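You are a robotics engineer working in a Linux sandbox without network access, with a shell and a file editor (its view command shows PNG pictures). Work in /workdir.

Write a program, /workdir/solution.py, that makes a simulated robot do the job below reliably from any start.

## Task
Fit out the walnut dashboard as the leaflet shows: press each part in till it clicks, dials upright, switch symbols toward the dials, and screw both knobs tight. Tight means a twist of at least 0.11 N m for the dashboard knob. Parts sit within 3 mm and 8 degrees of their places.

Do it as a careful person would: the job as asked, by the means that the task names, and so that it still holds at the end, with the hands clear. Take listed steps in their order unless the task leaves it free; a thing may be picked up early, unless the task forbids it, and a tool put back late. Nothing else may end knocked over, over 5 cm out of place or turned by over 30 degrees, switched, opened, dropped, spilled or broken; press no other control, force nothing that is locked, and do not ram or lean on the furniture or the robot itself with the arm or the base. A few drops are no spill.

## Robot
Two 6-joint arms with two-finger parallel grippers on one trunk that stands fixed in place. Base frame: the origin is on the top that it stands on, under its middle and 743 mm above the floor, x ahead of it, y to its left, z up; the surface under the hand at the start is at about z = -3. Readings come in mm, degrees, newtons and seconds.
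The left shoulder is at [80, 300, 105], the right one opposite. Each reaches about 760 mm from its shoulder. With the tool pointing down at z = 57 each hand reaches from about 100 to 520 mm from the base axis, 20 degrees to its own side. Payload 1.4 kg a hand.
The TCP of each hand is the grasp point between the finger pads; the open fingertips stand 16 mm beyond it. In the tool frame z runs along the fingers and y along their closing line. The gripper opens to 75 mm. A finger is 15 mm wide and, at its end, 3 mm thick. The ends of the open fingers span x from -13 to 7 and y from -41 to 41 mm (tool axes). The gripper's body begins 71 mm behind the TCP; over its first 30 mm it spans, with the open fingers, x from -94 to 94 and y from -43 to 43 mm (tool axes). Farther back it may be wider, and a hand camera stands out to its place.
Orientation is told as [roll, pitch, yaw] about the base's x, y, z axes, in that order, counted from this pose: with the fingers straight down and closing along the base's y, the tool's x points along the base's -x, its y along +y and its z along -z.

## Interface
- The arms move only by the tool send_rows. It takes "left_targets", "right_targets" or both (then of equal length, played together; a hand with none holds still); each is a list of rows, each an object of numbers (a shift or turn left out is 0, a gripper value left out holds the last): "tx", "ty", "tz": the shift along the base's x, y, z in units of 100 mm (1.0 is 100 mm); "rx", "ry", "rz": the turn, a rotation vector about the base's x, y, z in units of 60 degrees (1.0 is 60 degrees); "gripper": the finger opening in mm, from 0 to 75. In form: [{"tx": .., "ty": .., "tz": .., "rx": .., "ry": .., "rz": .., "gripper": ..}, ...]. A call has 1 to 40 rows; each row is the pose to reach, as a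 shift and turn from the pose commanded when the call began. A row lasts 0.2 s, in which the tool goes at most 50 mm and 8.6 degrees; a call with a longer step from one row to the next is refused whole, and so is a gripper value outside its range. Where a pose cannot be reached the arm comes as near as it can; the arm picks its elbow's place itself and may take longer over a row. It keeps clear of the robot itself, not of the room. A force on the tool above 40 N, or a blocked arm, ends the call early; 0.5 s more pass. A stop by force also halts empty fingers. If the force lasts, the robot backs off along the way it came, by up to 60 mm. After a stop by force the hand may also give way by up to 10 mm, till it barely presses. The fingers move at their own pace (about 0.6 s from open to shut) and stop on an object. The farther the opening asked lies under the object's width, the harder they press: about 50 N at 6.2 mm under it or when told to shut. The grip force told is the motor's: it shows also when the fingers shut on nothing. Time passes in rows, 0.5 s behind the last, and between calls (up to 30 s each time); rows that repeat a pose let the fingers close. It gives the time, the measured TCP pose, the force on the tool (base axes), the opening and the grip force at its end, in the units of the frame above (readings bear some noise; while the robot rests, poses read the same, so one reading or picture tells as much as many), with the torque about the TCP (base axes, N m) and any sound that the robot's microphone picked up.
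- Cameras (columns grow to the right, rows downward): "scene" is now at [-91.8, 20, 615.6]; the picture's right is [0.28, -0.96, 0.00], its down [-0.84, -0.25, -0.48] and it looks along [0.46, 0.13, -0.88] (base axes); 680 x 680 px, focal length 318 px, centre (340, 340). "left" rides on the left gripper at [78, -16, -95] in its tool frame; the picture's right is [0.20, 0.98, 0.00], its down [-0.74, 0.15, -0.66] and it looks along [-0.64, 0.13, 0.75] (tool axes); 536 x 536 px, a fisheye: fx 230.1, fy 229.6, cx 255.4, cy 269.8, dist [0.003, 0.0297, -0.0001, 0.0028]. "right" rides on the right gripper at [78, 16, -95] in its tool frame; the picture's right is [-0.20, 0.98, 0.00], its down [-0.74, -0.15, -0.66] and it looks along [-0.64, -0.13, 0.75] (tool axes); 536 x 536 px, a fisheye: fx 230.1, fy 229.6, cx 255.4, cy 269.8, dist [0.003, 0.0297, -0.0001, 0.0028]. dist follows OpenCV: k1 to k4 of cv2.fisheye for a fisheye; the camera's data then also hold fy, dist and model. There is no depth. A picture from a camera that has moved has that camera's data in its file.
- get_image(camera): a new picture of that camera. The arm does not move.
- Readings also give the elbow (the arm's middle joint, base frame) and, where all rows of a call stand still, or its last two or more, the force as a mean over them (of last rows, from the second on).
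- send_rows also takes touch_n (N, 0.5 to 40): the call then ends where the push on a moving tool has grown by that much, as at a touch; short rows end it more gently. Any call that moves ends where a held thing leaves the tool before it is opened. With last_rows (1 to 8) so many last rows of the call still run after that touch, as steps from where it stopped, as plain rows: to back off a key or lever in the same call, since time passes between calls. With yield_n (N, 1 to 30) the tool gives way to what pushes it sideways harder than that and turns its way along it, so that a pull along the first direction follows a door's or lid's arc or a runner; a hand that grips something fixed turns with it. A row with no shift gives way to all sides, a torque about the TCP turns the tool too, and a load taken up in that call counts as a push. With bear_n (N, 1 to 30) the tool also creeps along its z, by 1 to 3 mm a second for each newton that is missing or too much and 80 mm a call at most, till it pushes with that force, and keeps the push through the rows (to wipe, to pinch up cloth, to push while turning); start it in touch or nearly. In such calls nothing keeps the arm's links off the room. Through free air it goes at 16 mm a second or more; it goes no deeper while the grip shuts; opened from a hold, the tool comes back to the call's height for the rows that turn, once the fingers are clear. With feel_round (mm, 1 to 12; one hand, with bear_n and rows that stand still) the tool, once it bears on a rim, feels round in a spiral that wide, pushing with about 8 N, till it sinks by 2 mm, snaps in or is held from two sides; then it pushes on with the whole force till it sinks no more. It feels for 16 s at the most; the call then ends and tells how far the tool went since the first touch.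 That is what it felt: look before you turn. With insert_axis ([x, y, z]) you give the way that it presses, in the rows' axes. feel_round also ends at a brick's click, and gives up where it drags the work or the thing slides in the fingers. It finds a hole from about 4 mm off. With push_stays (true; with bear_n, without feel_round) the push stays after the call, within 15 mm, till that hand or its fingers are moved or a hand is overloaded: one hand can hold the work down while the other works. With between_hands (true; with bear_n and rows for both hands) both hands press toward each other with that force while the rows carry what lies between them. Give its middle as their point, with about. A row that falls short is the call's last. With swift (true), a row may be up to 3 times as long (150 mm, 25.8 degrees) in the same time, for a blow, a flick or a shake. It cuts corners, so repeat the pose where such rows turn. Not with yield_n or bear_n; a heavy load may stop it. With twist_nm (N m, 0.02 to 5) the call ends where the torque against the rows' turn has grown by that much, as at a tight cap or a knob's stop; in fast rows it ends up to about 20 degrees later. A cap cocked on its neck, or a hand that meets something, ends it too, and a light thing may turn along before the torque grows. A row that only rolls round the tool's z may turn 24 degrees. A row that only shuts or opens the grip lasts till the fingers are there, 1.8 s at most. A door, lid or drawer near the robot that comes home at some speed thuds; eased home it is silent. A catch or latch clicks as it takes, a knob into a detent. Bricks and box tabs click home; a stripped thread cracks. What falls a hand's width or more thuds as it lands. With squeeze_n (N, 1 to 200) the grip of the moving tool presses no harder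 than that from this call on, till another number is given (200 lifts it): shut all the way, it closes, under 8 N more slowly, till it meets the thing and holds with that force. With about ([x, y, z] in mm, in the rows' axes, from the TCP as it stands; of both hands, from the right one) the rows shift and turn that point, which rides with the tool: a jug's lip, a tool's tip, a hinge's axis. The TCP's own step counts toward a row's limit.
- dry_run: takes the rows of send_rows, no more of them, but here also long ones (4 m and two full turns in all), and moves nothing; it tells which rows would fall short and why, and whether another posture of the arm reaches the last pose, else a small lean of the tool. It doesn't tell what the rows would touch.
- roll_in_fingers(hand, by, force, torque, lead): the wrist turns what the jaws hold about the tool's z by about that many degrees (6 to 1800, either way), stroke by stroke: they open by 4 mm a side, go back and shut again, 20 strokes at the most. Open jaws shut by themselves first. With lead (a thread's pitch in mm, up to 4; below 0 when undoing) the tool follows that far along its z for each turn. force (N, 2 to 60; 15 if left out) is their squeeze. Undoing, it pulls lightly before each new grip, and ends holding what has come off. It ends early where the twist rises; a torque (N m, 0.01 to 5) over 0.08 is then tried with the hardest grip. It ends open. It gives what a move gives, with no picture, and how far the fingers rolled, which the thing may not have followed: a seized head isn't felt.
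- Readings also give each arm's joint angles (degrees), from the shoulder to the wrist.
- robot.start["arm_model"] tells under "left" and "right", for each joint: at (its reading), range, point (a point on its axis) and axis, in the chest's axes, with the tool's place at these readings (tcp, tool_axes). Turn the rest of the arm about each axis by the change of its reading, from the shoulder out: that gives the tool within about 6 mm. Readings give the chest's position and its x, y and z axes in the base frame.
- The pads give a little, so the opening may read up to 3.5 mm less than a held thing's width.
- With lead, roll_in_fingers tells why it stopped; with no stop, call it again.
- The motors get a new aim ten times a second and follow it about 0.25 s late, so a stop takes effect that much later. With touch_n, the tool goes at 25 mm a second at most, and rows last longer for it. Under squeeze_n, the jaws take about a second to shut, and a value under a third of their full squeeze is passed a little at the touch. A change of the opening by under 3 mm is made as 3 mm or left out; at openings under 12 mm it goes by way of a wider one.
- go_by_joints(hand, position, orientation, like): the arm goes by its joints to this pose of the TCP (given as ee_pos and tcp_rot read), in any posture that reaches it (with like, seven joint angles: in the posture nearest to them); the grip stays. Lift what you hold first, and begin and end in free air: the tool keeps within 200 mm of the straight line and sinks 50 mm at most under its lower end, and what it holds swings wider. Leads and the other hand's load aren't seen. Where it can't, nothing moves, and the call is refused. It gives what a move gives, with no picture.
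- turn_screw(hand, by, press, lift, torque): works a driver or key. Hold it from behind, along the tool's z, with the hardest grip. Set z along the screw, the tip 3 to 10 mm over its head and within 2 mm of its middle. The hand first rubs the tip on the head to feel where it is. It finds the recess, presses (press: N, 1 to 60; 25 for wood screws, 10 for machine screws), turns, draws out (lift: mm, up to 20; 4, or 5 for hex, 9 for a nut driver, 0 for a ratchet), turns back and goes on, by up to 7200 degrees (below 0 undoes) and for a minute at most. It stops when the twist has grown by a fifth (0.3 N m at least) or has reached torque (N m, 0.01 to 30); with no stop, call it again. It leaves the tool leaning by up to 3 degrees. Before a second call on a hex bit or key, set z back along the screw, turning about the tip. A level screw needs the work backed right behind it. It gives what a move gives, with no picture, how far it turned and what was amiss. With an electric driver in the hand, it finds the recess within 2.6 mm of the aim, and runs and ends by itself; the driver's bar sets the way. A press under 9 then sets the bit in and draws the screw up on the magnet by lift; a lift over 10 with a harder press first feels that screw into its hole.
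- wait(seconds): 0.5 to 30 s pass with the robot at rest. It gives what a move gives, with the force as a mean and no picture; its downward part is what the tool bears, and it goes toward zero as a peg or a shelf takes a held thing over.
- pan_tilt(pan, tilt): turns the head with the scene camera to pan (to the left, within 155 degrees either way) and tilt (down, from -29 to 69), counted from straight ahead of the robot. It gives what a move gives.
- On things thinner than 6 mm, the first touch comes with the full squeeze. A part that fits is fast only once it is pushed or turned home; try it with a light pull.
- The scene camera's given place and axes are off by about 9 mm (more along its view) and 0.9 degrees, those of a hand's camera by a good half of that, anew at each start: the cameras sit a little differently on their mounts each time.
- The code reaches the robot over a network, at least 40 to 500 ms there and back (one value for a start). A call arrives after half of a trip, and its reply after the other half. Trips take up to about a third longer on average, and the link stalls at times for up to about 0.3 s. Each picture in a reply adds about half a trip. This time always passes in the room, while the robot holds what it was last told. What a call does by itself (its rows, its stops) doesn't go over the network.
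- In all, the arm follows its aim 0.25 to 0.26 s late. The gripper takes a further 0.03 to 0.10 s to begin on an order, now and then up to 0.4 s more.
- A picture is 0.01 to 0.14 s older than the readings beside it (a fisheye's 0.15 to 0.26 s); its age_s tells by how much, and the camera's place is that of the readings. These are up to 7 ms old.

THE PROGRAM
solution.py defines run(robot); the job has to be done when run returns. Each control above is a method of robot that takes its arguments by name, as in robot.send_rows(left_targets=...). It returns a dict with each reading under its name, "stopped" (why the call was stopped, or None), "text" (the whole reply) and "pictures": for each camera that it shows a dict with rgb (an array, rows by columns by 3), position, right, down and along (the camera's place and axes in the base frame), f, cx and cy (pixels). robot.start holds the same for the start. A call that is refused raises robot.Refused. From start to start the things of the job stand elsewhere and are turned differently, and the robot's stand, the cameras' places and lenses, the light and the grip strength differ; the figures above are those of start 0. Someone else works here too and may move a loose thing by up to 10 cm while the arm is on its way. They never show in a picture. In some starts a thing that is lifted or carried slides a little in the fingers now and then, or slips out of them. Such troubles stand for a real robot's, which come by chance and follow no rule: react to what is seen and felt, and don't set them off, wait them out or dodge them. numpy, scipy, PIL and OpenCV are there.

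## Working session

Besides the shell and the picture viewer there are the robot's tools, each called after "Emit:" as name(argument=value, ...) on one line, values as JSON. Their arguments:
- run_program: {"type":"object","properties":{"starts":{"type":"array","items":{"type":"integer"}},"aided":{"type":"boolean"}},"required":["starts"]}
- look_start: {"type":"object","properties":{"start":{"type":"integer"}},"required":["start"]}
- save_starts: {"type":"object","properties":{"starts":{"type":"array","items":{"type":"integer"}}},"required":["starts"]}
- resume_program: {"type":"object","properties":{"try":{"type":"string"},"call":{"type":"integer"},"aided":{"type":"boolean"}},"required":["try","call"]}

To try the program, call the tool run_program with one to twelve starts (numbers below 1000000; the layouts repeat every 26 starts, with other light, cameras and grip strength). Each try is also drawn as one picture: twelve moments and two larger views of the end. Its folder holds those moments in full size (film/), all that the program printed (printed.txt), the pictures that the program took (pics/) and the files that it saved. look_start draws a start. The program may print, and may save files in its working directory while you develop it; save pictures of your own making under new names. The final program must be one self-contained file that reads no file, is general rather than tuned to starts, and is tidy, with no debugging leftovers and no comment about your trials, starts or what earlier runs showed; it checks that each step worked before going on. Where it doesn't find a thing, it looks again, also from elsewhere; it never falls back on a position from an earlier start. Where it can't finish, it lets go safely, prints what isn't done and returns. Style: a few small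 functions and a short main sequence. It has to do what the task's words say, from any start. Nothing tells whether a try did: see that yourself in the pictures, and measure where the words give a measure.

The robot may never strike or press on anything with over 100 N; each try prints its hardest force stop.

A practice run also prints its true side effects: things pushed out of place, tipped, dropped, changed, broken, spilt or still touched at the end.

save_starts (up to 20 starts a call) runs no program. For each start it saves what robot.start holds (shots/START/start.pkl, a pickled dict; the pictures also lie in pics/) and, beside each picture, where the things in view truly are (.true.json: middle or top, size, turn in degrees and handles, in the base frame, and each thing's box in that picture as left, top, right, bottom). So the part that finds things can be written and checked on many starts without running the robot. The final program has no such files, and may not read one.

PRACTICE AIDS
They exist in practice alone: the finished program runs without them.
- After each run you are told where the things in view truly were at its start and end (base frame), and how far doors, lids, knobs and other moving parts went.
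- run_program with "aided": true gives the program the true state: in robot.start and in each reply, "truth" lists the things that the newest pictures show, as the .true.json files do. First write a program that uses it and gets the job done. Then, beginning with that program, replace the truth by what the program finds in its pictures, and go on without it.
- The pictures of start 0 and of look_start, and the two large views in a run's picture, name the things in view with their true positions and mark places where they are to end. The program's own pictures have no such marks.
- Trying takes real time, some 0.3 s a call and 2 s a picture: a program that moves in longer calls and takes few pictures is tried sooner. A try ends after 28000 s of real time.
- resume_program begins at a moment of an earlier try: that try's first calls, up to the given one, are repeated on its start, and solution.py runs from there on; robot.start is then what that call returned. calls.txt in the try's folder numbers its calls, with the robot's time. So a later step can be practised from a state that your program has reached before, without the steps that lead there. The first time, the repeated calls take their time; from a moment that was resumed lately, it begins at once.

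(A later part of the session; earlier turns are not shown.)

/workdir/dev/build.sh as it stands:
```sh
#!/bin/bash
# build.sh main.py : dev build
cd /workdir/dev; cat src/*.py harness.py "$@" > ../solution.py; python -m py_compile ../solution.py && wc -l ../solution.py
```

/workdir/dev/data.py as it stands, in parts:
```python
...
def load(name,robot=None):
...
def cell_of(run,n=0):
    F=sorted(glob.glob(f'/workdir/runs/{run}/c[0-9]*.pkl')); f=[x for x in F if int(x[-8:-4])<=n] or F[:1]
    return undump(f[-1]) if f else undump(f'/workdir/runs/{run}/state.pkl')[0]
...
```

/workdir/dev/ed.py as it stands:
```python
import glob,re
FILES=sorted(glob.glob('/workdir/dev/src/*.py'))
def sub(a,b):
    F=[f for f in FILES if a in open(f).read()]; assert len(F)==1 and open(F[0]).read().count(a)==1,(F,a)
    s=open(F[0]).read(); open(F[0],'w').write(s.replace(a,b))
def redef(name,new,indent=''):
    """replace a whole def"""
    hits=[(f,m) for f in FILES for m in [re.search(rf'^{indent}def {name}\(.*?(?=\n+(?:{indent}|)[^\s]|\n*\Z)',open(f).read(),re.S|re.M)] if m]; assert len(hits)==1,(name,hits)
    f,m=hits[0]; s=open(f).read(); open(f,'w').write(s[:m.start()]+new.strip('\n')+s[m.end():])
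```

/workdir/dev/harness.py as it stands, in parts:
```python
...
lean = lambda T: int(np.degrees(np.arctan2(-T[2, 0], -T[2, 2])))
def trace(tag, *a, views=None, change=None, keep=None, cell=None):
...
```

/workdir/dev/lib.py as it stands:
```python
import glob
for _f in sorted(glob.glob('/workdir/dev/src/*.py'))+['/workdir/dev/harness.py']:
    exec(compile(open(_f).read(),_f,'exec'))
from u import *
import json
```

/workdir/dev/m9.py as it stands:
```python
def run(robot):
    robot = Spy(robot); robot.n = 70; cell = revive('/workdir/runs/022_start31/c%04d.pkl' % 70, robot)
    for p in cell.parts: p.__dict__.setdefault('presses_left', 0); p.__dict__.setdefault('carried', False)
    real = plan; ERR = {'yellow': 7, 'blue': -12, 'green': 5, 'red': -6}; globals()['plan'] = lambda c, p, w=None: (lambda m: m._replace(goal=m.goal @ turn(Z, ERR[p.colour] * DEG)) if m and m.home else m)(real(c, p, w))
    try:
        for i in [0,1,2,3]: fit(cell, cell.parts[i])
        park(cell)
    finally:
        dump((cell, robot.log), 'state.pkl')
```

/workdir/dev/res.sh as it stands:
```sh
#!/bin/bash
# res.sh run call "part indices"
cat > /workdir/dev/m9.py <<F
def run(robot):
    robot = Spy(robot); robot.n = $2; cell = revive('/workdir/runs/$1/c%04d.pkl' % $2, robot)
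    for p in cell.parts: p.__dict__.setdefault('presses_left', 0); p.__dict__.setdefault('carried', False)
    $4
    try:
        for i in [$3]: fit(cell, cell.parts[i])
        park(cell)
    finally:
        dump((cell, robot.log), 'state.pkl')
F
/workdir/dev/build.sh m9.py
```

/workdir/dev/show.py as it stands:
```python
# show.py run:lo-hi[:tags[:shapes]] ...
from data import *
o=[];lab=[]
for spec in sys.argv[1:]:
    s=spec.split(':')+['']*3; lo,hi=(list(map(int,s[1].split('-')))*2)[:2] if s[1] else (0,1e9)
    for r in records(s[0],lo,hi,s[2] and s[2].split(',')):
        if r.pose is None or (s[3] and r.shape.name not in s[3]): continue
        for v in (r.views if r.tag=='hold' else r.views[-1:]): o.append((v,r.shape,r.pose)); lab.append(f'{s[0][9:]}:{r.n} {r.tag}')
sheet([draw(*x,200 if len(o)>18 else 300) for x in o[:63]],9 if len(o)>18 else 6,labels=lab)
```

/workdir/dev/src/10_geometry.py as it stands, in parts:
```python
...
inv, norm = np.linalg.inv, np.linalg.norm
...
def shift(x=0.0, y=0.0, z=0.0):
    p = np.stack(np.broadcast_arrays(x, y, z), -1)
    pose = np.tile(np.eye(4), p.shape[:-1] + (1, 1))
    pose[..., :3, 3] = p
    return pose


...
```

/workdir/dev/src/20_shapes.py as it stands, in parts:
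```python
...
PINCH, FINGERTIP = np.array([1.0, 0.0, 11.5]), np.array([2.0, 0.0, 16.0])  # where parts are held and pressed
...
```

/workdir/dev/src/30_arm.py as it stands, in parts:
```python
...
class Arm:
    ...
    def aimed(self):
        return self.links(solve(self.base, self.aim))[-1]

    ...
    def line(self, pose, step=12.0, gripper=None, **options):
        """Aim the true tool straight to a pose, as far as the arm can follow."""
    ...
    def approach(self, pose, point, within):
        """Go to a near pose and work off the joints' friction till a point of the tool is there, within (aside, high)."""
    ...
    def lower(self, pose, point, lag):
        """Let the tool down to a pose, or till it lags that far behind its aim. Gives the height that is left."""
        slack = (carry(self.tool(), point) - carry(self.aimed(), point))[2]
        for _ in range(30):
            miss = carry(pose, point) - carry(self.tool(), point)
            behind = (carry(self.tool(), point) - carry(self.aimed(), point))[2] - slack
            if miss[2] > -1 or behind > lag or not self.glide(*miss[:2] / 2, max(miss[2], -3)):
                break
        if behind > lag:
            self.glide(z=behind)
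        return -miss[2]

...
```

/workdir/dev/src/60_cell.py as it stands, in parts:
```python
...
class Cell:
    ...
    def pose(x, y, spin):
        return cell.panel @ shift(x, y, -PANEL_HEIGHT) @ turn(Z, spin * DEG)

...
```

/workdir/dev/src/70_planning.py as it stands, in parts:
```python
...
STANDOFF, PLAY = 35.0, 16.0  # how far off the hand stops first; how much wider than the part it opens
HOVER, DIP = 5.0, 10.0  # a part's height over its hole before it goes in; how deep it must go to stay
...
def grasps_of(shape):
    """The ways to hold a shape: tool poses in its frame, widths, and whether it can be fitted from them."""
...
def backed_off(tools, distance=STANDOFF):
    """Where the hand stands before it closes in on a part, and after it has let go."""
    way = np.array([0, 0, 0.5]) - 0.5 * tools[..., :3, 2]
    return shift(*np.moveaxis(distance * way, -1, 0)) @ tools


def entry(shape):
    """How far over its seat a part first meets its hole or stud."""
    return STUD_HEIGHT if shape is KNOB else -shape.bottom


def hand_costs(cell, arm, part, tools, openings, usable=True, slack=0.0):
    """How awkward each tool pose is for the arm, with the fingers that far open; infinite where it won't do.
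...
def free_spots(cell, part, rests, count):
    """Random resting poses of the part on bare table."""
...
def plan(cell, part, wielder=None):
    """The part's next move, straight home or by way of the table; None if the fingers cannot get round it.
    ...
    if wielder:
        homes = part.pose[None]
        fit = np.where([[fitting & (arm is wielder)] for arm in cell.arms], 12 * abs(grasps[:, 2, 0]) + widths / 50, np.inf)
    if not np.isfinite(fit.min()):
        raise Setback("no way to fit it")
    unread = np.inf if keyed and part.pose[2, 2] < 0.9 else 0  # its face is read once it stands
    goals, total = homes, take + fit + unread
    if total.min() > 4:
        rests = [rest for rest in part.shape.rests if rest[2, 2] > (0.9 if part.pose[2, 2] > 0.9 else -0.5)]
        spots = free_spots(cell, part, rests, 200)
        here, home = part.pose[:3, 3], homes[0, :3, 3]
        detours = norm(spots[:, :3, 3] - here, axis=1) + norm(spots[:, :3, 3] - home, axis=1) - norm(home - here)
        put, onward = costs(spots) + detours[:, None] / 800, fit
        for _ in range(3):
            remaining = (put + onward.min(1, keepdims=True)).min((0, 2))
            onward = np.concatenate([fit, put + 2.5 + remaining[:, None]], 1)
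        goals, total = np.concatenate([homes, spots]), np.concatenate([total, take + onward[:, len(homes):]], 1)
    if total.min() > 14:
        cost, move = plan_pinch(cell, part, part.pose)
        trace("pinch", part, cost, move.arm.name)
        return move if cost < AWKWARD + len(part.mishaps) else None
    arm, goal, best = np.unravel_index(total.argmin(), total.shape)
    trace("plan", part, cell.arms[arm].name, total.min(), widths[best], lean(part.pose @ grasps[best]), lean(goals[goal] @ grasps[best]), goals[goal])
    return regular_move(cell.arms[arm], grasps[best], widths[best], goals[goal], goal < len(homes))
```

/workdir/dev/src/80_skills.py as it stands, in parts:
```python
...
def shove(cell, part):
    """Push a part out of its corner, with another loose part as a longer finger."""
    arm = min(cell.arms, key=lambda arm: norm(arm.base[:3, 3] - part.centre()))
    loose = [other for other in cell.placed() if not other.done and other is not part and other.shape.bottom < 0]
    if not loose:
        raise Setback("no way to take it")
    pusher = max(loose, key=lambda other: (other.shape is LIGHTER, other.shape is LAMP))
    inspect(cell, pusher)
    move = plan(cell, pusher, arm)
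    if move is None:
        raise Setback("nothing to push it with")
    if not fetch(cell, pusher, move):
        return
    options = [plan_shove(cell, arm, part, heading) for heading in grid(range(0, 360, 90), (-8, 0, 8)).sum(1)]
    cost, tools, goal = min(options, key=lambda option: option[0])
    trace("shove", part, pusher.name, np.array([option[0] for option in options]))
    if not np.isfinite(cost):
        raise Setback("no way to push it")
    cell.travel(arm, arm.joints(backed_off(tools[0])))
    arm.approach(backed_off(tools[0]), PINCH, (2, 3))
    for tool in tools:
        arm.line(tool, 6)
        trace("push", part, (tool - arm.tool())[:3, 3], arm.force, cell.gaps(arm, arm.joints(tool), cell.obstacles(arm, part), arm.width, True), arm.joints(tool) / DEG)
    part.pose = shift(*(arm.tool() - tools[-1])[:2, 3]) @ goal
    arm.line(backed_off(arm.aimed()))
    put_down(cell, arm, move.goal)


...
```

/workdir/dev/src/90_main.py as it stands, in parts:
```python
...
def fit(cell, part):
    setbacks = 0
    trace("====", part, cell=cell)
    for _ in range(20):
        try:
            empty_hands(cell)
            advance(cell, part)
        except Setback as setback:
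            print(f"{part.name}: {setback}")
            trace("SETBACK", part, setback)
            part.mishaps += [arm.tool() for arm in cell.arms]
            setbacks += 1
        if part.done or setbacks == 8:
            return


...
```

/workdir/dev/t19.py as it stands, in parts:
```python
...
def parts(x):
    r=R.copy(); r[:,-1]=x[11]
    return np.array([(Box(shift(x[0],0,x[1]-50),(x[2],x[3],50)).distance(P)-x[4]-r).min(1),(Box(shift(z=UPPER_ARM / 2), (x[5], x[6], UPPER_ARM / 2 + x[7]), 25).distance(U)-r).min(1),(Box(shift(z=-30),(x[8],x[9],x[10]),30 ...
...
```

```bash
cd /workdir; python - <<'E'
import glob,cv2,numpy as np,pickle
F=sorted(glob.glob('shots/1[0-9][0-9][0-9]'))
M=[cv2.putText(cv2.resize(pickle.load(open(f+'/start.pkl','rb'))['pictures']['scene']['rgb'][...,::-1],(340,340)),f[6:]+'/%d'%(int(f[6:])%26),(5,20),0,.6,(0,255,255),2) for f in F]
n=5; cv2.imwrite('v/a.png',np.vstack([np.hstack(M[i:i+n]) for i in range(0,len(M),n)]))
E
grep "yellow switch" runs/025_start55/trace.txt | grep -v "inspect\|before" | cut -c1-160; grep -c " plan " runs/025_*/trace.txt; for d in runs/025_*; do grep " plan " $d/trace.txt 2>/dev/null | awk '{c[$3" "$4]++} END{for(k in c) if(c[k]>3) printf "%s:%d ",k,c[k]; print ""}'; done
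```

```text
1090 ==== yellow switch
1094 plan yellow switch left 8.28 33.60 8 8 [171.4 -133.1 8.6] tilt 84
1105 grip yellow switch [0.3 -0.5 1. ] 33.10 33.60
1115 put yellow switch -1.38 [0.5 0.1 -1.2]
1122 plan yellow switch right 4.38 33.60 -35 48 [79.2 -92.7 15.4] tilt 0
1123 SETBACK yellow switch the arm was stopped on its way
1128 plan yellow switch right 5.95 33.60 -35 48 [113.7 119.3 15.4] tilt 0
1141 grip yellow switch [-0.7 -0.4 0.6] 33.10 33.60
1143 SETBACK yellow switch it slipped out of the fingers
1148 SETBACK yellow switch it is not where it was seen
1178 pinch yellow switch 2.04 left
1187 grip yellow switch [-0. -0.2 -0.6] 19.40 73.00
1196 put yellow switch -0.80 [-0.2 -0.1 -0.6]
1203 pinch yellow switch 1.88 left
1217 grip yellow switch [0.4 -1.9 2.5] 23.90 73.00
1226 put yellow switch -1.06 [0.8 0.5 -1. ]
1233 pinch yellow switch 1.90 left
1247 grip yellow switch [-0.6 -0.3 -0.1] 19.40 73.00
1257 put yellow switch -0.89 [-0.3 1.3 -0.7]
1264 pinch yellow switch 1.89 left
1273 grip yellow switch [0. 0.1 -0.7] 19.40 73.00
1283 put yellow switch -0.77 [0.5 -0.1 -0.6]
1290 pinch yellow switch 1.88 left
1305 grip yellow switch [-0.1 0.7 -0.2] 19.40 73.00
1315 put yellow switch -0.81 [0.5 -0.5 -0.6]
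1321 pinch yellow switch 1.89 left
1333 grip yellow switch [0.4 -0.2 0.4] 19.40 73.00
1343 put yellow switch -1.01 [0.1 0.8 -0.9]
1350 pinch yellow switch 1.88 left
1363 grip yellow switch [0.4 0.4 -0.1] 19.40 73.00
1373 put yellow switch -0.53 [-0.8 0.6 -0.3]
1380 pinch yellow switch 1.88 left
1391 grip yellow switch [0.3 -0.4 0.4] 19.40 73.00
1400 put yellow switch -0.57 [1. 0. -0.5]
1406 pinch yellow switch 1.90 left
1417 grip yellow switch [0.2 -0.7 0.5] 19.40 73.00
1426 put yellow switch -0.72 [-0.2 -0.2 -0.5]
1433 pinch yellow switch 1.86 left
1445 grip yellow switch [-0.3 0.6 -0.7] 19.40 73.00
1455 put yellow switch -0.54 [-0. 1. -0.1]
1461 pinch yellow switch 1.87 left
1469 grip yellow switch [0.1 -0.5 0.3] 19.40 73.00
1478 put yellow switch -0.57 [-0.6 -0.1 -0.3]
1485 pinch yellow switch 1.87 left
1497 grip yellow switch [-0.1 0.5 0.4] 19.40 73.00
1507 put yellow switch -0.81 [-0.4 -1. -0.6]
1514 pinch yellow switch 1.86 left
1524 grip yellow switch [-0.5 0.5 0.4] 19.40 73.00
1534 put yellow switch -0.51 [0.3 0.1 -0.3]
1540 pinch yellow switch 1.87 left
1547 grip yellow switch [0.3 -0.2 -0.4] 19.40 73.00
1556 put yellow switch -0.41 [0.4 -0. -0.1]
1562 pinch yellow switch 1.87 left
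1571 grip yellow switch [-0.4 0. 0.5] 19.40 73.00
1580 put yellow switch -0.55 [-0.1 0. -0.3]
1586 pinch yellow switch 1.88 left
1593 grip yellow switch [-0.5 0.5 0.8] 19.40 73.00
1603 put yellow switch -0.65 [-0.4 0.1 -0.4]
runs/025_start55/trace.txt:32
runs/025_start56/trace.txt:30
runs/025_start60/trace.txt:30
runs/025_start66/trace.txt:35
runs/025_start67/trace.txt:31
runs/025_start70/trace.txt:28
runs/025_start71/trace.txt:33
runs/025_start73/trace.txt:33
runs/025_start74/trace.txt:31
runs/025_start75/trace.txt:32
runs/025_start86/trace.txt:31

black knob:4 
chrome lighter:4 
yellow switch:6 black knob:4 



black knob:4 
blue switch:4 


chrome lighter:5 
```

View /workdir/v/a.png

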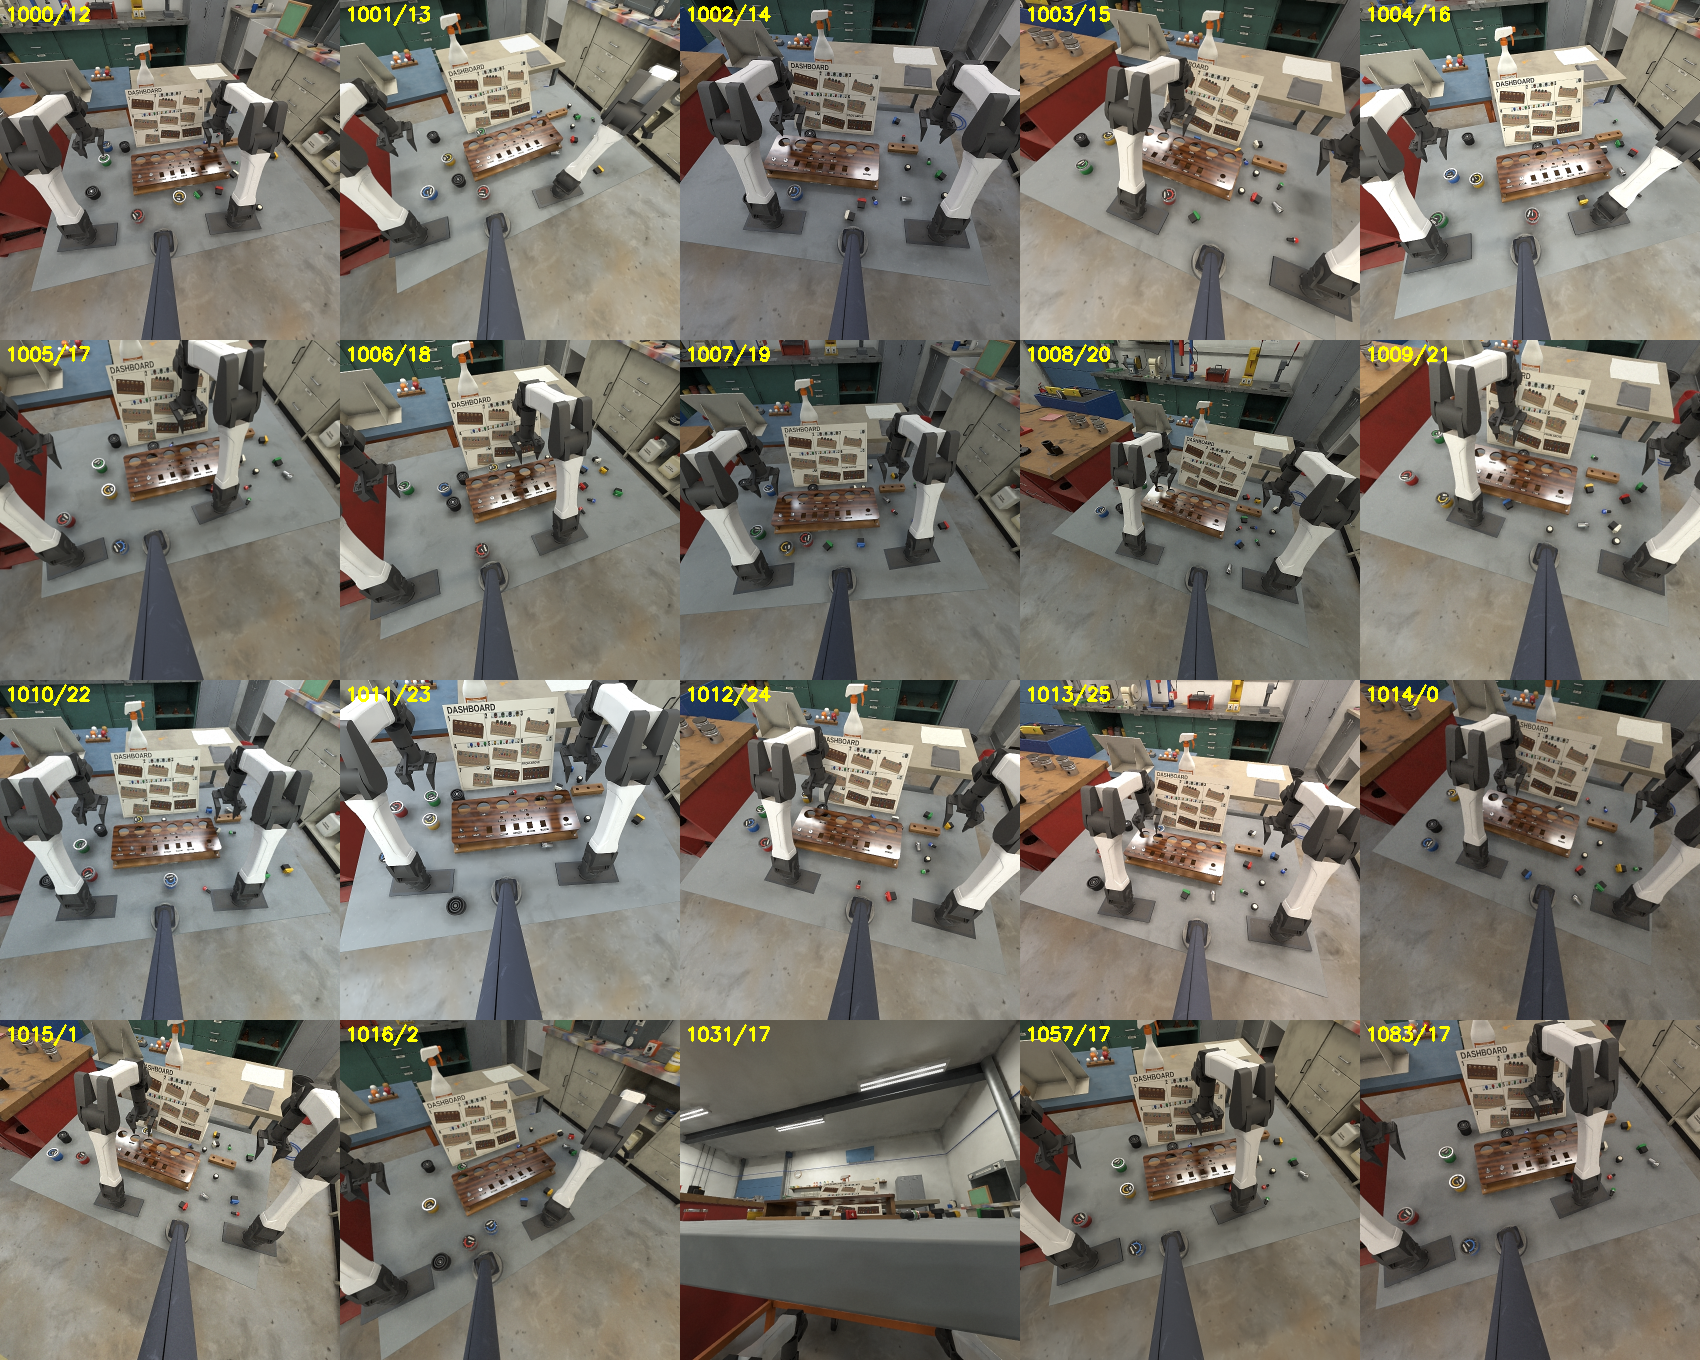

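```bash
cd /workdir; grep "yellow switch" runs/025_start55/trace.txt | grep "inspect" | cut -c1-160 | sed -n 7,20p; cd dev; cat > t73.py <<'E'
from data import *
import lib
cell=cell_of('025_start55',1700); p=cell.parts[13]; print(p.name,p.pose,len(p.mishaps))
lib.trace=lambda tag,*a,**k: print(tag,*[x if np.ndim(x)==0 else (x[:3,3].round(),x[2,2].round(2)) for x in a[1:]])
grasps,widths,fitting=grasps_of(p.shape)
def costs(poses,usable=True): return np.array([hand_costs(cell, arm, p, poses[:, None] @ grasps, widths + PLAY, usable) for arm in cell.arms])
take=costs(p.pose[None]); print('take',take.min((1,2)),np.isfinite(take).sum())
homes=cell.panel @ shift(*p.place)[None]; fit=costs(shift(z=entry(p.shape)-DIP)@homes,fitting); print('fit',fit.min((1,2)))
for i,rest in enumerate(p.shape.rests):
    put=costs(free_spots(cell,p,[rest],200)); t=take+put; a,s,g=np.unravel_index(t.argmin(),t.shape); print(i,'from here',t.min(),lean(p.pose@grasps[g]),widths[g],np.isfinite(t.min((0,2))).sum(),'to fit',(put+fit).min())
for k in range(3): plan(cell,p)
E
python t73.py 2>&1 | tail -20
```

```text
1146 inspect yellow switch -0.18 [163.9 -87.2 15.4] tilt 0
1148 inspect yellow switch -0.20 [196.4 -88.2 15.4] tilt 0
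1176 inspect yellow switch 0.58 [100.4 -66.3 15.3] tilt 180
1178 inspect yellow switch 0.54 [100. -66.7 15.3] tilt 180
1200 inspect yellow switch 0.57 [91.2 -46.6 15.3] tilt 180
1203 inspect yellow switch 0.55 [91. -46.4 15.3] tilt 180
1230 inspect yellow switch 0.69 [109. -61.6 15.3] tilt 180
1233 inspect yellow switch 0.58 [108.7 -61.6 15.3] tilt 180
1262 inspect yellow switch 0.66 [107.3 -62.5 15.3] tilt 180
1264 inspect yellow switch 0.61 [107.7 -62.5 15.3] tilt 180
1287 inspect yellow switch 0.62 [123.7 -45.8 15.3] tilt 180
1290 inspect yellow switch 0.61 [123.5 -45.4 15.3] tilt 180
1319 inspect yellow switch 0.57 [136.8 -17. 15.3] tilt 180
1321 inspect yellow switch 0.53 [136.1 -16. 15.3] tilt 180
yellow switch [[ -0.85  -0.52   0.   103.02]
 [ -0.52   0.85  -0.01  28.67]
 [  0.    -0.01  -1.     8.29]
 [  0.     0.     0.     1.  ]] 6
take [0.25 0.76] 45
fit [0.33 0.72]
0 from here inf -60 33.6 0 to fit inf
1 from here inf -60 33.6 0 to fit inf
2 from here inf -60 33.6 0 to fit 0.5441190773113271
3 from here 0.4910185740553726 -3 19.6 183 to fit inf
pinch 1.8794052503731289 left
pinch 1.8716401936141638 left
pinch 1.879375723086237 left
```

```bash
cd /workdir/dev; cat > e1.py <<'E'
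from ed import *
sub("rest[2, 2] > (0.9 if part.pose[2, 2] > 0.9 else -0.5)]","rest[2, 2] > part.pose[2, 2] - 0.5]")
sub("    if total.min() > 14:\n","    if total.min() > (18 if part.pose[2, 2] < -0.9 else 14):\n")
E
python e1.py; python t73.py 2>&1 | tail -3; cd ..; for s in 86 60; do echo == $s; sed -n '/==== blue lamp/,/==== white switch/p' runs/025_start$s/trace.txt | grep -v "register\|before\|watch\|hold" | cut -c1-200; done
```

```text
plan left 15.001497907347686 28.400000000000002 -4 -3 (array([154., -74.,   9.]), np.float64(-1.0))
plan left 15.39506303160909 19.6 -3 -4 (array([120., 585.,   9.]), np.float64(-1.0))
plan right 15.306401858431915 19.6 3 4 (array([  96., -122.,    9.]), np.float64(-1.0))
== 86
638 ==== blue lamp
640 inspect blue lamp 0.72 [166.1 -311.4 7.4] tilt 90
642 inspect blue lamp 0.68 [166.5 -311.4 7.4] tilt 90
642 pinch blue lamp 64.20 right
644 inspect chrome lighter 0.54 [190. -504. 11.] tilt 83
646 inspect chrome lighter 0.56 [189.9 -503.8 11. ] tilt 83
646 plan chrome lighter right 5.32 26.60 47 -35 [105.4 -536.6 19.2] tilt 0
653 grip chrome lighter [-0.2 -0.7 0.2] 25.60 26.60
662 put chrome lighter -1.45 [2.3 1.6 -0.9]
666 inspect blue lamp 0.69 [166. -311.6 7.4] tilt 90
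668 inspect blue lamp 0.66 [166.3 -311.7 7.4] tilt 90
668 pinch blue lamp 66.01 right
670 inspect chrome lighter 0.65 [108.6 -534.1 19.2] tilt 0
670 plan chrome lighter right 0.65 26.60 0 0 [108.6 -534.1 19.2] tilt 0
679 grip chrome lighter [-0.1 0.4 0.2] 25.60 26.60
680 shove blue lamp chrome lighter [inf inf inf inf inf inf inf 7.1 8.8 inf inf inf]
683 push blue lamp [6.6 -2.4 -5.2] [-2.2 0. 7. ] [-3.3 32.6 0.7] [-22.1 -37.2 146.1 63.5 7. 24.1]
684 push blue lamp [10.3 5.7 -2.1] [-1.9 -1.8 3.2] [-3. 32.6 0.6] [-8.2 -37.4 146.2 64.6 6.6 25.7]
685 push blue lamp [10.8 4.3 0.3] [-3.7 -1.7 1.4] [-3.4 32.6 2. ] [5.9 -35.6 145.6 64.4 6.2 27.5]
694 put chrome lighter -0.12 [-0.5 -0.4 0.2]
698 inspect blue lamp 0.34 [131.7 -257.2 15.9] tilt 0
700 inspect blue lamp 0.27 [134.1 -264.4 7.1] tilt 79
702 inspect blue lamp 0.35 [133.6 -264.9 7.1] tilt 79
704 inspect blue lamp 0.10 [186.6 -295.6 15.9] tilt 0
704 SETBACK blue lamp it is not where it was seen
729 survey []
732 inspect blue lamp 0.76 [110.7 -275.1 7.2] tilt 90
735 inspect blue lamp 0.63 [120.9 -264.2 7.2] tilt 90
735 pinch blue lamp 23.33 right
738 inspect chrome lighter 0.68 [108. -533.6 19.1] tilt 0
738 plan chrome lighter right 0.66 26.60 0 0 [108. -533.6 19.1] tilt 0
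746 grip chrome lighter [-0.1 0.1 0.8] 25.60 26.60
747 shove blue lamp chrome lighter [inf 28.5 28.2 inf inf inf inf 7.9 5.3 inf inf inf]
756 push blue lamp [-11. -3.8 -6.2] [1.5 0.3 0. ] [-0.7 27.3 -0.1] [24.6 -22.2 143.8 71.4 11.2 26.5]
757 push blue lamp [-9. -2.5 -4.4] [-0.5 0.1 -0.8] [0.7 26.7 1.6] [42.8 -17.6 141.5 71.4 12. 33.1]
758 push blue lamp [-9.5 -1.7 -4.6] [-0.3 0.1 -0.1] [8.5 26. 0.5] [57.8 -11.8 138. 71.1 13.3 36.6]
766 put chrome lighter -0.18 [0. -0.6 0.2]
770 inspect blue lamp 0.24 [119.7 -244.9 7. ] tilt 79
772 inspect blue lamp 0.24 [119.4 -245.3 7. ] tilt 79
772 SETBACK blue lamp it is not where it was seen
785 ! send_rows None right hand out of reach, approached as far as the arm can: row 26 (row 26: joint 4 at its end (1 is at the shoulder); short by 26.0 mm and 5.0 degrees)
800 survey []
803 inspect blue lamp 0.74 [117.7 -261.6 7.2] tilt 90
805 inspect blue lamp 0.71 [117.8 -261.5 7.2] tilt 90
805 pinch blue lamp 27.99 right
807 inspect chrome lighter 0.17 [111.8 -261.9 10.8] tilt 83
809 inspect chrome lighter 0.15 [112.2 -261.9 10.8] tilt 83
809 SETBACK blue lamp it is not where it was seen
811 inspect blue lamp 0.54 [107.9 -272.6 6.9] tilt 79
814 inspect blue lamp 0.68 [116.9 -261.7 7.2] tilt 90
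814 pinch blue lamp 35.20 right
817 inspect white switch 0.74 [271. -509.8 9.9] tilt 84
819 inspect white switch 0.63 [270.8 -509. 9.9] tilt 84
819 plan white switch right 8.43 33.60 0 0 [204.4 -593.6 9.9] tilt 84
826 grip white switch [-0.6 0.4 0.2] 33.20 33.60
835 put white switch -0.67 [-0.3 0.4 -0.4]
839 inspect blue lamp 0.63 [105.7 -271.9 7.2] tilt 90
839 SETBACK blue lamp it is not where it was seen
862 survey []
865 inspect blue lamp 0.20 [117.7 -261. 6.9] tilt 79
867 inspect blue lamp 0.63 [117.5 -261.9 7.2] tilt 90
867 pinch blue lamp 29.82 right
869 inspect chrome lighter 0.65 [107.6 -533.1 19. ] tilt 0
869 plan chrome lighter right 0.65 26.60 0 0 [107.6 -533.1 19. ] tilt 0
876 grip chrome lighter [0. -0.5 0.2] 25.70 26.60
877 shove blue lamp chrome lighter [inf inf 29.4 inf inf inf inf inf 6.8 inf inf inf]
879 ! send_rows None right hand out of reach, approached as far as the arm can: row 1 (row 1: the arm would meet the robot's body; short by 3.0 mm and 1.0 degrees)
880 ! send_rows None right hand out of reach, approached as far as the arm can: row 3 (row 3: the arm would meet the robot's body; short by 3.0 mm and 1.0 degrees)
882 ! send_rows None right hand out of reach, approached as far as the arm can: row 2 (row 2: the arm would meet the robot's body; short by 3.0 mm and 1.0 degrees)
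884 ! send_rows None right hand out of reach, approached as far as the arm can: row 2 (row 2: the arm would meet the robot's body; short by 3.0 mm and 1.0 degrees)
886 push blue lamp [-2.5 -2. -0.6] [-0.7 0.6 0. ] [-2.2 28.9 0.1] [24.1 -20.1 143. 72.4 11. 26. ]
887 push blue lamp [-0.5 1.7 0.2] [-0.1 -0.8 -0.8] [0.2 30. 1.7] [31.4 -19.3 141.7 71.1 5.8 23.5]
888 push blue lamp [-3. 1.3 0.9] [0.1 -0.6 -0.2] [3. 31.5 4.1] [37.4 -16.8 139.6 69.3 0.7 20. ]
897 put chrome lighter -0.67 [-0.3 -0.1 -0.5]
901 inspect blue lamp 0.69 [110.6 -240.2 7.2] tilt 90
903 inspect blue lamp 0.64 [110.5 -239.9 7.2] tilt 90
903 pinch blue lamp 9.62 right
911 ! send_rows stopped in row 1 (right hand): the held thing left the tool; the commanded pose is now the measured one stopped in row 1 (right hand): the held thing left the tool; the commanded pose 
911 grip blue lamp [-0.5 0.3 -0. ] 0.00 73.00
913 SETBACK blue lamp the fingers missed it
916 inspect blue lamp 0.10 [113.6 -231.8 15.7] tilt 180
918 inspect blue lamp 0.71 [113.5 -233.8 15.7] tilt 0
918 pinch blue lamp 5.87 left
932 grip blue lamp [0.6 0.4 1. ] 0.00 73.00
934 SETBACK blue lamp the fingers missed it
937 inspect blue lamp 0.75 [120.6 -255. 6.9] tilt 79
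939 inspect blue lamp 0.72 [120.6 -255. 6.9] tilt 79
939 pinch blue lamp 11.40 right
946 ! send_rows stopped in row 3 (right hand): the held thing left the tool; the commanded pose is now the measured one stopped in row 3 (right hand): the held thing left the tool; the commanded pose 
946 grip blue lamp [0.5 -0.5 0.1] 0.00 73.00
948 SETBACK blue lamp the fingers missed it
951 inspect blue lamp 0.76 [118.5 -253.6 6.9] tilt 79
953 inspect blue lamp 0.73 [119.3 -253.4 7.2] tilt 90
953 pinch blue lamp 14.34 right
960 grip blue lamp [-0.5 0.2 0.8] 10.40 73.00
961 ! send_rows stopped in row 6 (right hand): the held thing left the tool; the commanded pose is now the measured one stopped in row 6 (right hand): the held thing left the tool; the commanded pose 
961 SETBACK blue lamp it slipped out of the fingers
961 ==== white switch
== 60
592 ==== blue lamp
594 inspect blue lamp 0.70 [166.9 -310.7 8.1] tilt 79
596 inspect blue lamp 0.70 [167. -310.9 8.1] tilt 79
596 pinch blue lamp 56.68 right
598 inspect chrome lighter 0.55 [189. -503.9 12. ] tilt 83
600 inspect chrome lighter 0.48 [189.5 -506.4 12. ] tilt 83
600 plan chrome lighter right 5.95 26.60 42 -39 [198.9 -516.9 20.3] tilt 0
607 grip chrome lighter [0.2 -0.2 0.5] 25.50 26.60
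616 put chrome lighter -1.03 [0.6 1.1 -0.7]
620 inspect blue lamp 0.72 [167.3 -311. 8.4] tilt 90
622 inspect blue lamp 0.66 [166.9 -311.1 8.4] tilt 90
622 pinch blue lamp 65.14 right
624 inspect chrome lighter 0.66 [199.3 -516.7 20.3] tilt 0
624 plan chrome lighter right 0.65 26.60 0 0 [199.3 -516.7 20.3] tilt 0
631 grip chrome lighter [0.2 -0.1 0.1] 25.80 26.60
632 shove blue lamp chrome lighter [inf inf inf inf inf inf inf 8.8 inf inf inf inf]
635 push blue lamp [0.9 -2.3 -14.2] [-2.1 1.2 14.7] [-4.5 30.1 3.2] [-14.2 -37.6 146.6 64. 11.9 29.2]
636 push blue lamp [5.7 4.7 -6.8] [-2.5 -2.7 9.5] [-4.6 30.8 0.7] [-5.5 -37.8 146.6 64.6 7.8 25.6]
637 push blue lamp [5.6 8.8 -6.4] [-1.7 -2.4 8.9] [-5. 31.3 1.2] [3.5 -35.5 145.9 63.9 3.8 22.3]
646 put chrome lighter -0.45 [0.2 -0.4 -0. ]
650 inspect blue lamp 0.69 [163.9 -286.6 8.1] tilt 79
652 inspect blue lamp 0.66 [163.7 -286.7 8.1] tilt 79
652 pinch blue lamp 16.00 right
654 inspect chrome lighter 0.70 [199.4 -516.1 20.3] tilt 0
654 plan chrome lighter right 0.65 26.60 0 0 [199.4 -516.1 20.3] tilt 0
661 grip chrome lighter [-0.4 -0.1 -0.2] 25.50 26.60
662 shove blue lamp chrome lighter [26.9 26.9 27.2 inf inf inf 4.7 4.8 5.2 inf inf inf]
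665 push blue lamp [0. -2.8 -3.6] [-2.1 1.5 3.3] [1. 26.6 1.2] [26.5 -28.2 145.5 70.2 24.2 41. ]
666 push blue lamp [0.4 0.1 -1. ] [-1.4 -0.6 -0.8] [1. 27.6 3.5] [33.9 -26.2 143.8 68.4 20.8 35.3]
667 push blue lamp [0.7 0.5 -1.4] [-0.7 -0.5 -0.9] [-0.3 28.7 2.3] [39.7 -22.7 141.4 66.1 17.5 28.3]
675 put chrome lighter -0.29 [-0.5 0.1 0. ]
679 inspect blue lamp 0.68 [174.2 -243. 16.9] tilt 0
681 inspect blue lamp 0.63 [165.6 -248. 8.1] tilt 79
681 pinch blue lamp 4.06 right
688 grip blue lamp [0.1 -0.1 0.5] 17.40 73.00
697 put blue lamp -0.58 [0. 0.1 -0.4]
701 inspect blue lamp 0.70 [163.4 -146.2 8.1] tilt 79
703 inspect blue lamp 0.67 [163.2 -145.7 8.1] tilt 79
703 plan blue lamp left 5.49 18.00 0 0 [80.9 -95.8 8.1] tilt 79
713 grip blue lamp [0.5 -0.3 0.7] 17.60 18.00
721 put blue lamp -0.54 [-0.3 -0.8 -0.6]
726 inspect blue lamp 0.76 [80.2 -96.7 8.1] tilt 79
728 inspect blue lamp 0.75 [80.1 -96.4 8.1] tilt 79
728 plan blue lamp right 1.28 18.00 -34 44 [285.3 -245. 67.4] tilt 0
741 grip blue lamp [-0.3 -0.4 -0.3] 17.60 18.00
759 peck blue lamp 0 [-0. -0.1 -0.4] -9.69 [0.6 0.4 -9.7]
761 dipped 0.14 0.26 -8.96
764 sink blue lamp 10 10 0.05
772 ! send_rows None heard: snap
772 press blue lamp right 1 [0.6 -0. -1.8] 17.61 [-0.7 1.2 12.6]
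773 ==== white switch
```

```bash
cd /workdir/dev; cat > e1.py <<'E'
from ed import *
sub("""    arm.approach(backed_off(tools[0]), PINCH, (2, 3))
    for tool in tools:
        arm.line(tool, 6)
""","""    for tool in backed_off(tools[0]), tools[0]:
        arm.approach(tool, PINCH, (2, 3))
        trace("push0", part, (tool - arm.tool())[:3, 3], arm.force)
    for before, tool in zip(tools, tools[1:]):
        arm.line(tool @ inv(before) @ arm.aimed(), 2)
""")
sub("""            part.mishaps += [arm.tool() for arm in cell.arms]
""","""            part.mishaps += [arm.tool() for arm in cell.arms if part.pose is not None]
""")
sub("    for _ in range(20):\n        try:","    for _ in range(30):\n        try:")
sub("setbacks == 8","setbacks == 12")
E
python e1.py; ./res.sh 025_start86 638 8
```

```text
1823 ../solution.py
```

Emit:
resume_program(try="025_start86", call=638, aided=true)

```text
start 86: the program ran to its end; ended at 2234 s after 409 calls; force stops 0; side effects: none; picture: runs/028_start86/film.png
truly, at the start (base frame, mm): oil dial gauge middle [107.0, -145.0, 20.0], turned 156.0 degrees; water dial gauge middle [76.0, 154.0, 20.0], turned -87.0 degrees; fuel dial gauge middle [250.0, 140.0, 20.0], turned 77.0 degrees; amps dial gauge middle [483.0, 64.0, 20.0], turned -15.0 degrees; air vent middle [365.0, 162.0, 20.0], turned -153.0 degrees; air vent middle [526.0, 232.0, 20.0], turned -127.0 degrees; lights switch middle [267.0, -507.0, 9.0], turned -105.0 degrees; wipers switch middle [153.0, -386.0, 9.0], turned 73.0 degrees; hazard switch middle [282.0, -591.0, 9.0], turned 86.0 degrees; fan switch middle [135.0, -661.0, 9.0], turned -19.0 degrees; fog switch middle [480.0, -727.0, 9.0], turned -145.0 degrees; green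 warning lamp middle [389.0, -429.0, 7.0], turned -179.0 degrees; red warning lamp middle [27.0, -448.0, 7.0], turned 123.0 degrees; blue warning lamp middle [163.0, -310.0, 7.0], turned -135.0 degrees; cigar lighter middle [185.0, -503.0, 10.0], turned -17.0 degrees; dashboard knob middle [485.0, -509.0, 11.0], turned 48.0 degrees
truly, at the end (base frame, mm): oil dial gauge middle [359.0, -89.0, 58.0], turned -96.0 degrees; water dial gauge middle [350.0, -164.0, 58.0], turned -97.0 degrees; fuel dial gauge middle [341.0, -240.0, 58.0], turned -97.0 degrees; amps dial gauge middle [332.0, -315.0, 58.0], turned -96.0 degrees; air vent middle [323.0, -391.0, 58.0], turned 141.0 degrees; air vent middle [368.0, -14.0, 58.0], turned -164.0 degrees; lights switch middle [267.0, -507.0, 9.0], turned -105.0 degrees; wipers switch middle [153.0, -386.0, 9.0], turned 73.0 degrees; hazard switch middle [282.0, -591.0, 9.0], turned 86.0 degrees; fan switch middle [135.0, -661.0, 9.0], turned -19.0 degrees; fog switch middle [480.0, -727.0, 9.0], turned -145.0 degrees; green warning lamp middle [293.0, -146.0, 68.0], turned -176.0 degrees; red warning lamp middle [287.0, -195.0, 68.0], turned 165.0 degrees; blue warning lamp middle [109.0, -265.0, 6.0], turned -159.0 degrees; cigar lighter middle [62.0, -604.0, 19.0], turned 131.0 degrees; dashboard knob middle [485.0, -509.0, 11.0], turned 48.0 degrees
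blue lamp: the fingers missed it
blue lamp: the fingers missed it
blue lamp: the fingers missed it
blue lamp: the fingers missed it
blue lamp: the fingers missed it
blue lamp: no way to push it
blue lamp: no way to push it
blue lamp: no way to push it
blue lamp: no way to push it
blue lamp: it is not where it was seen
blue lamp: no way to push it
blue lamp: no way to push it
```

```bash
cd /workdir; grep -v "register\|before\|watch\|hold\|chrome lighter 0\|grip chrome\|put chrome\|plan chrome" runs/028_start86/trace.txt | cut -c1-170 | head -70; cd dev; python show.py 028_start86:638-800:inspect,before:lamp 2>&1 | tail -3
```

```text
638 ==== blue lamp
640 inspect blue lamp 0.72 [166.1 -311.4 7.4] tilt 90
642 inspect blue lamp 0.66 [166.6 -311.4 7.4] tilt 90
642 pinch blue lamp 63.55 right
669 inspect blue lamp 0.71 [165.8 -312. 7.4] tilt 90
671 inspect blue lamp 0.66 [166.3 -312.1 7.4] tilt 90
671 pinch blue lamp 63.80 right
682 shove blue lamp chrome lighter [inf inf inf inf inf inf inf 7.8 inf inf inf inf]
684 push0 blue lamp [1. -0.9 1.6] [-0.8 -0.7 -1.3]
686 ! send_rows None right hand out of reach, approached as far as the arm can: row 1 (row 1: the arm would meet the robot's body; short by 7.0 mm and 1.0 degrees)
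687 ! send_rows None right hand out of reach, approached as far as the arm can: row 1 (row 1: the arm would meet the robot's body; short by 6.0 mm and 1.0 degrees)
688 ! send_rows None right hand out of reach, approached as far as the arm can: row 1 (row 1: the arm would meet the robot's body; short by 7.0 mm and 1.0 degrees)
689 ! send_rows None right hand out of reach, approached as far as the arm can: row 1 (row 1: the arm would meet the robot's body; short by 7.0 mm and 1.0 degrees)
690 ! send_rows None right hand out of reach, approached as far as the arm can: row 1 (row 1: the arm would meet the robot's body; short by 7.0 mm and 1.0 degrees)
691 ! send_rows None right hand out of reach, approached as far as the arm can: row 1 (row 1: the arm would meet the robot's body; short by 7.0 mm and 1.0 degrees)
691 push0 blue lamp [6.5 -3.3 -5.9] [-2.6 0.6 5.5]
692 push blue lamp [9.8 9.2 -3.7] [-2.8 -3.4 4. ] [-3.4 31.6 -0.2] [-12.5 -39.4 147.2 63.6 4.8 23.1]
693 push blue lamp [11.8 7.7 -3.2] [-4. 0.1 4.3] [-4.1 30.9 2. ] [-2.3 -36.4 146.4 63.2 0.8 21.2]
707 inspect blue lamp 0.64 [159.3 -279.5 7.1] tilt 79
709 inspect blue lamp 0.67 [159. -279.8 7.1] tilt 79
709 pinch blue lamp 8.68 right
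724 shove blue lamp chrome lighter [26.5 26.6 26.8 inf inf inf 3.5 3.3 3.4 inf inf inf]
726 push0 blue lamp [0.7 -0.3 0.4] [1.1 -0.1 -1.1]
727 push0 blue lamp [-0.5 -1.5 0.2] [0. 0.5 0.2]
728 push blue lamp [0.1 1.8 1.4] [0.2 0.4 -0.5] [6.9 32.5 1.3] [28.8 -34.2 145. 67.2 14.3 33.5]
729 push blue lamp [-0.3 2. 1.7] [0.7 -0.1 -0.8] [8.2 34.3 3.3] [30.1 -35.8 145. 64.5 8.8 31.4]
742 inspect blue lamp 0.68 [154.6 -238.8 7.1] tilt 79
744 inspect blue lamp 0.65 [154.9 -239.1 7.4] tilt 90
744 pinch blue lamp 4.02 right
748 ! send_rows None right hand out of reach, approached as far as the arm can: row 3 (row 3: the arm would meet the robot's body; short by 5.0 mm and 0.0 degrees)
749 ! send_rows None right hand out of reach, approached as far as the arm can: row 1 (row 1: the arm would meet the robot's body; short by 8.0 mm and 0.0 degrees)
750 ! send_rows None right hand out of reach, approached as far as the arm can: row 1 (row 1: the arm would meet the robot's body; short by 8.0 mm and 0.0 degrees)
751 ! send_rows None right hand out of reach, approached as far as the arm can: row 1 (row 1: the arm would meet the robot's body; short by 8.0 mm and 0.0 degrees)
752 ! send_rows None right hand out of reach, approached as far as the arm can: row 1 (row 1: the arm would meet the robot's body; short by 7.0 mm and 0.0 degrees)
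753 ! send_rows None right hand out of reach, approached as far as the arm can: row 1 (row 1: the arm would meet the robot's body; short by 8.0 mm and 0.0 degrees)
754 ! send_rows None right hand out of reach, approached as far as the arm can: row 1 (row 1: the arm would meet the robot's body; short by 8.0 mm and 0.0 degrees)
756 ! send_rows None right hand out of reach, approached as far as the arm can: row 1 (row 1: the arm would meet the robot's body; short by 7.0 mm and 0.0 degrees)
757 grip blue lamp [5.2 -2.3 -19.3] 0.00 73.00
759 SETBACK blue lamp the fingers missed it
762 inspect blue lamp 0.69 [155.6 -238.5 7.1] tilt 79
764 inspect blue lamp 0.66 [155.7 -238.7 7.1] tilt 79
764 pinch blue lamp 5.00 left
780 grip blue lamp [-0.7 -0.3 0.9] 0.00 73.00
782 SETBACK blue lamp the fingers missed it
785 inspect blue lamp 0.75 [140.4 -240. 15.9] tilt 0
787 inspect blue lamp 0.70 [139.8 -252.7 7.1] tilt 79
787 pinch blue lamp 6.36 right
791 ! send_rows None right hand out of reach, approached as far as the arm can: row 4 (row 4: the arm would meet the robot's body; short by 8.0 mm and 0.0 degrees)
792 ! send_rows None right hand out of reach, approached as far as the arm can: row 1 (row 1: the arm would meet the robot's body; short by 4.0 mm and 0.0 degrees)
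793 ! send_rows None right hand out of reach, approached as far as the arm can: row 1 (row 1: the arm would meet the robot's body; short by 4.0 mm and 0.0 degrees)
794 ! send_rows None right hand out of reach, approached as far as the arm can: row 1 (row 1: the arm would meet the robot's body; short by 4.0 mm and 0.0 degrees)
795 ! send_rows None right hand out of reach, approached as far as the arm can: row 1 (row 1: the arm would meet the robot's body; short by 4.0 mm and 0.0 degrees)
796 ! send_rows None right hand out of reach, approached as far as the arm can: row 1 (row 1: the arm would meet the robot's body; short by 4.0 mm and 0.0 degrees)
797 ! send_rows None right hand out of reach, approached as far as the arm can: row 1 (row 1: the arm would meet the robot's body; short by 4.0 mm and 0.0 degrees)
799 ! send_rows None right hand out of reach, approached as far as the arm can: row 1 (row 1: the arm would meet the robot's body; short by 7.0 mm and 0.0 degrees)
800 ! send_rows None right hand out of reach, approached as far as the arm can: row 1 (row 1: the arm would meet the robot's body; short by 8.0 mm and 0.0 degrees)
801 ! send_rows None right hand out of reach, approached as far as the arm can: row 1 (row 1: the arm would meet the robot's body; short by 8.0 mm and 0.0 degrees)
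802 ! send_rows None right hand out of reach, approached as far as the arm can: row 1 (row 1: the arm would meet the robot's body; short by 8.0 mm and 0.0 degrees)
803 ! send_rows None right hand out of reach, approached as far as the arm can: row 1 (row 1: the arm would meet the robot's body; short by 8.0 mm and 0.0 degrees)
804 ! send_rows None right hand out of reach, approached as far as the arm can: row 1 (row 1: the arm would meet the robot's body; short by 8.0 mm and 0.0 degrees)
805 ! send_rows None right hand out of reach, approached as far as the arm can: row 1 (row 1: the arm would meet the robot's body; short by 8.0 mm and 0.0 degrees)
806 grip blue lamp [1.6 -2.9 -13.3] 0.00 73.00
808 SETBACK blue lamp the fingers missed it
811 inspect blue lamp 0.73 [138.2 -253.3 7.1] tilt 79
813 inspect blue lamp 0.68 [138.6 -252.9 7.1] tilt 79
813 pinch blue lamp 7.76 right
817 ! send_rows None right hand out of reach, approached as far as the arm can: row 4 (row 4: the arm would meet the robot's body; short by 7.0 mm and 0.0 degrees)
818 ! send_rows None right hand out of reach, approached as far as the arm can: row 1 (row 1: the arm would meet the robot's body; short by 3.0 mm and 0.0 degrees)
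819 ! send_rows None right hand out of reach, approached as far as the arm can: row 1 (row 1: the arm would meet the robot's body; short by 4.0 mm and 0.0 degrees)
820 ! send_rows None right hand out of reach, approached as far as the arm can: row 1 (row 1: the arm would meet the robot's body; short by 4.0 mm and 0.0 degrees)
```

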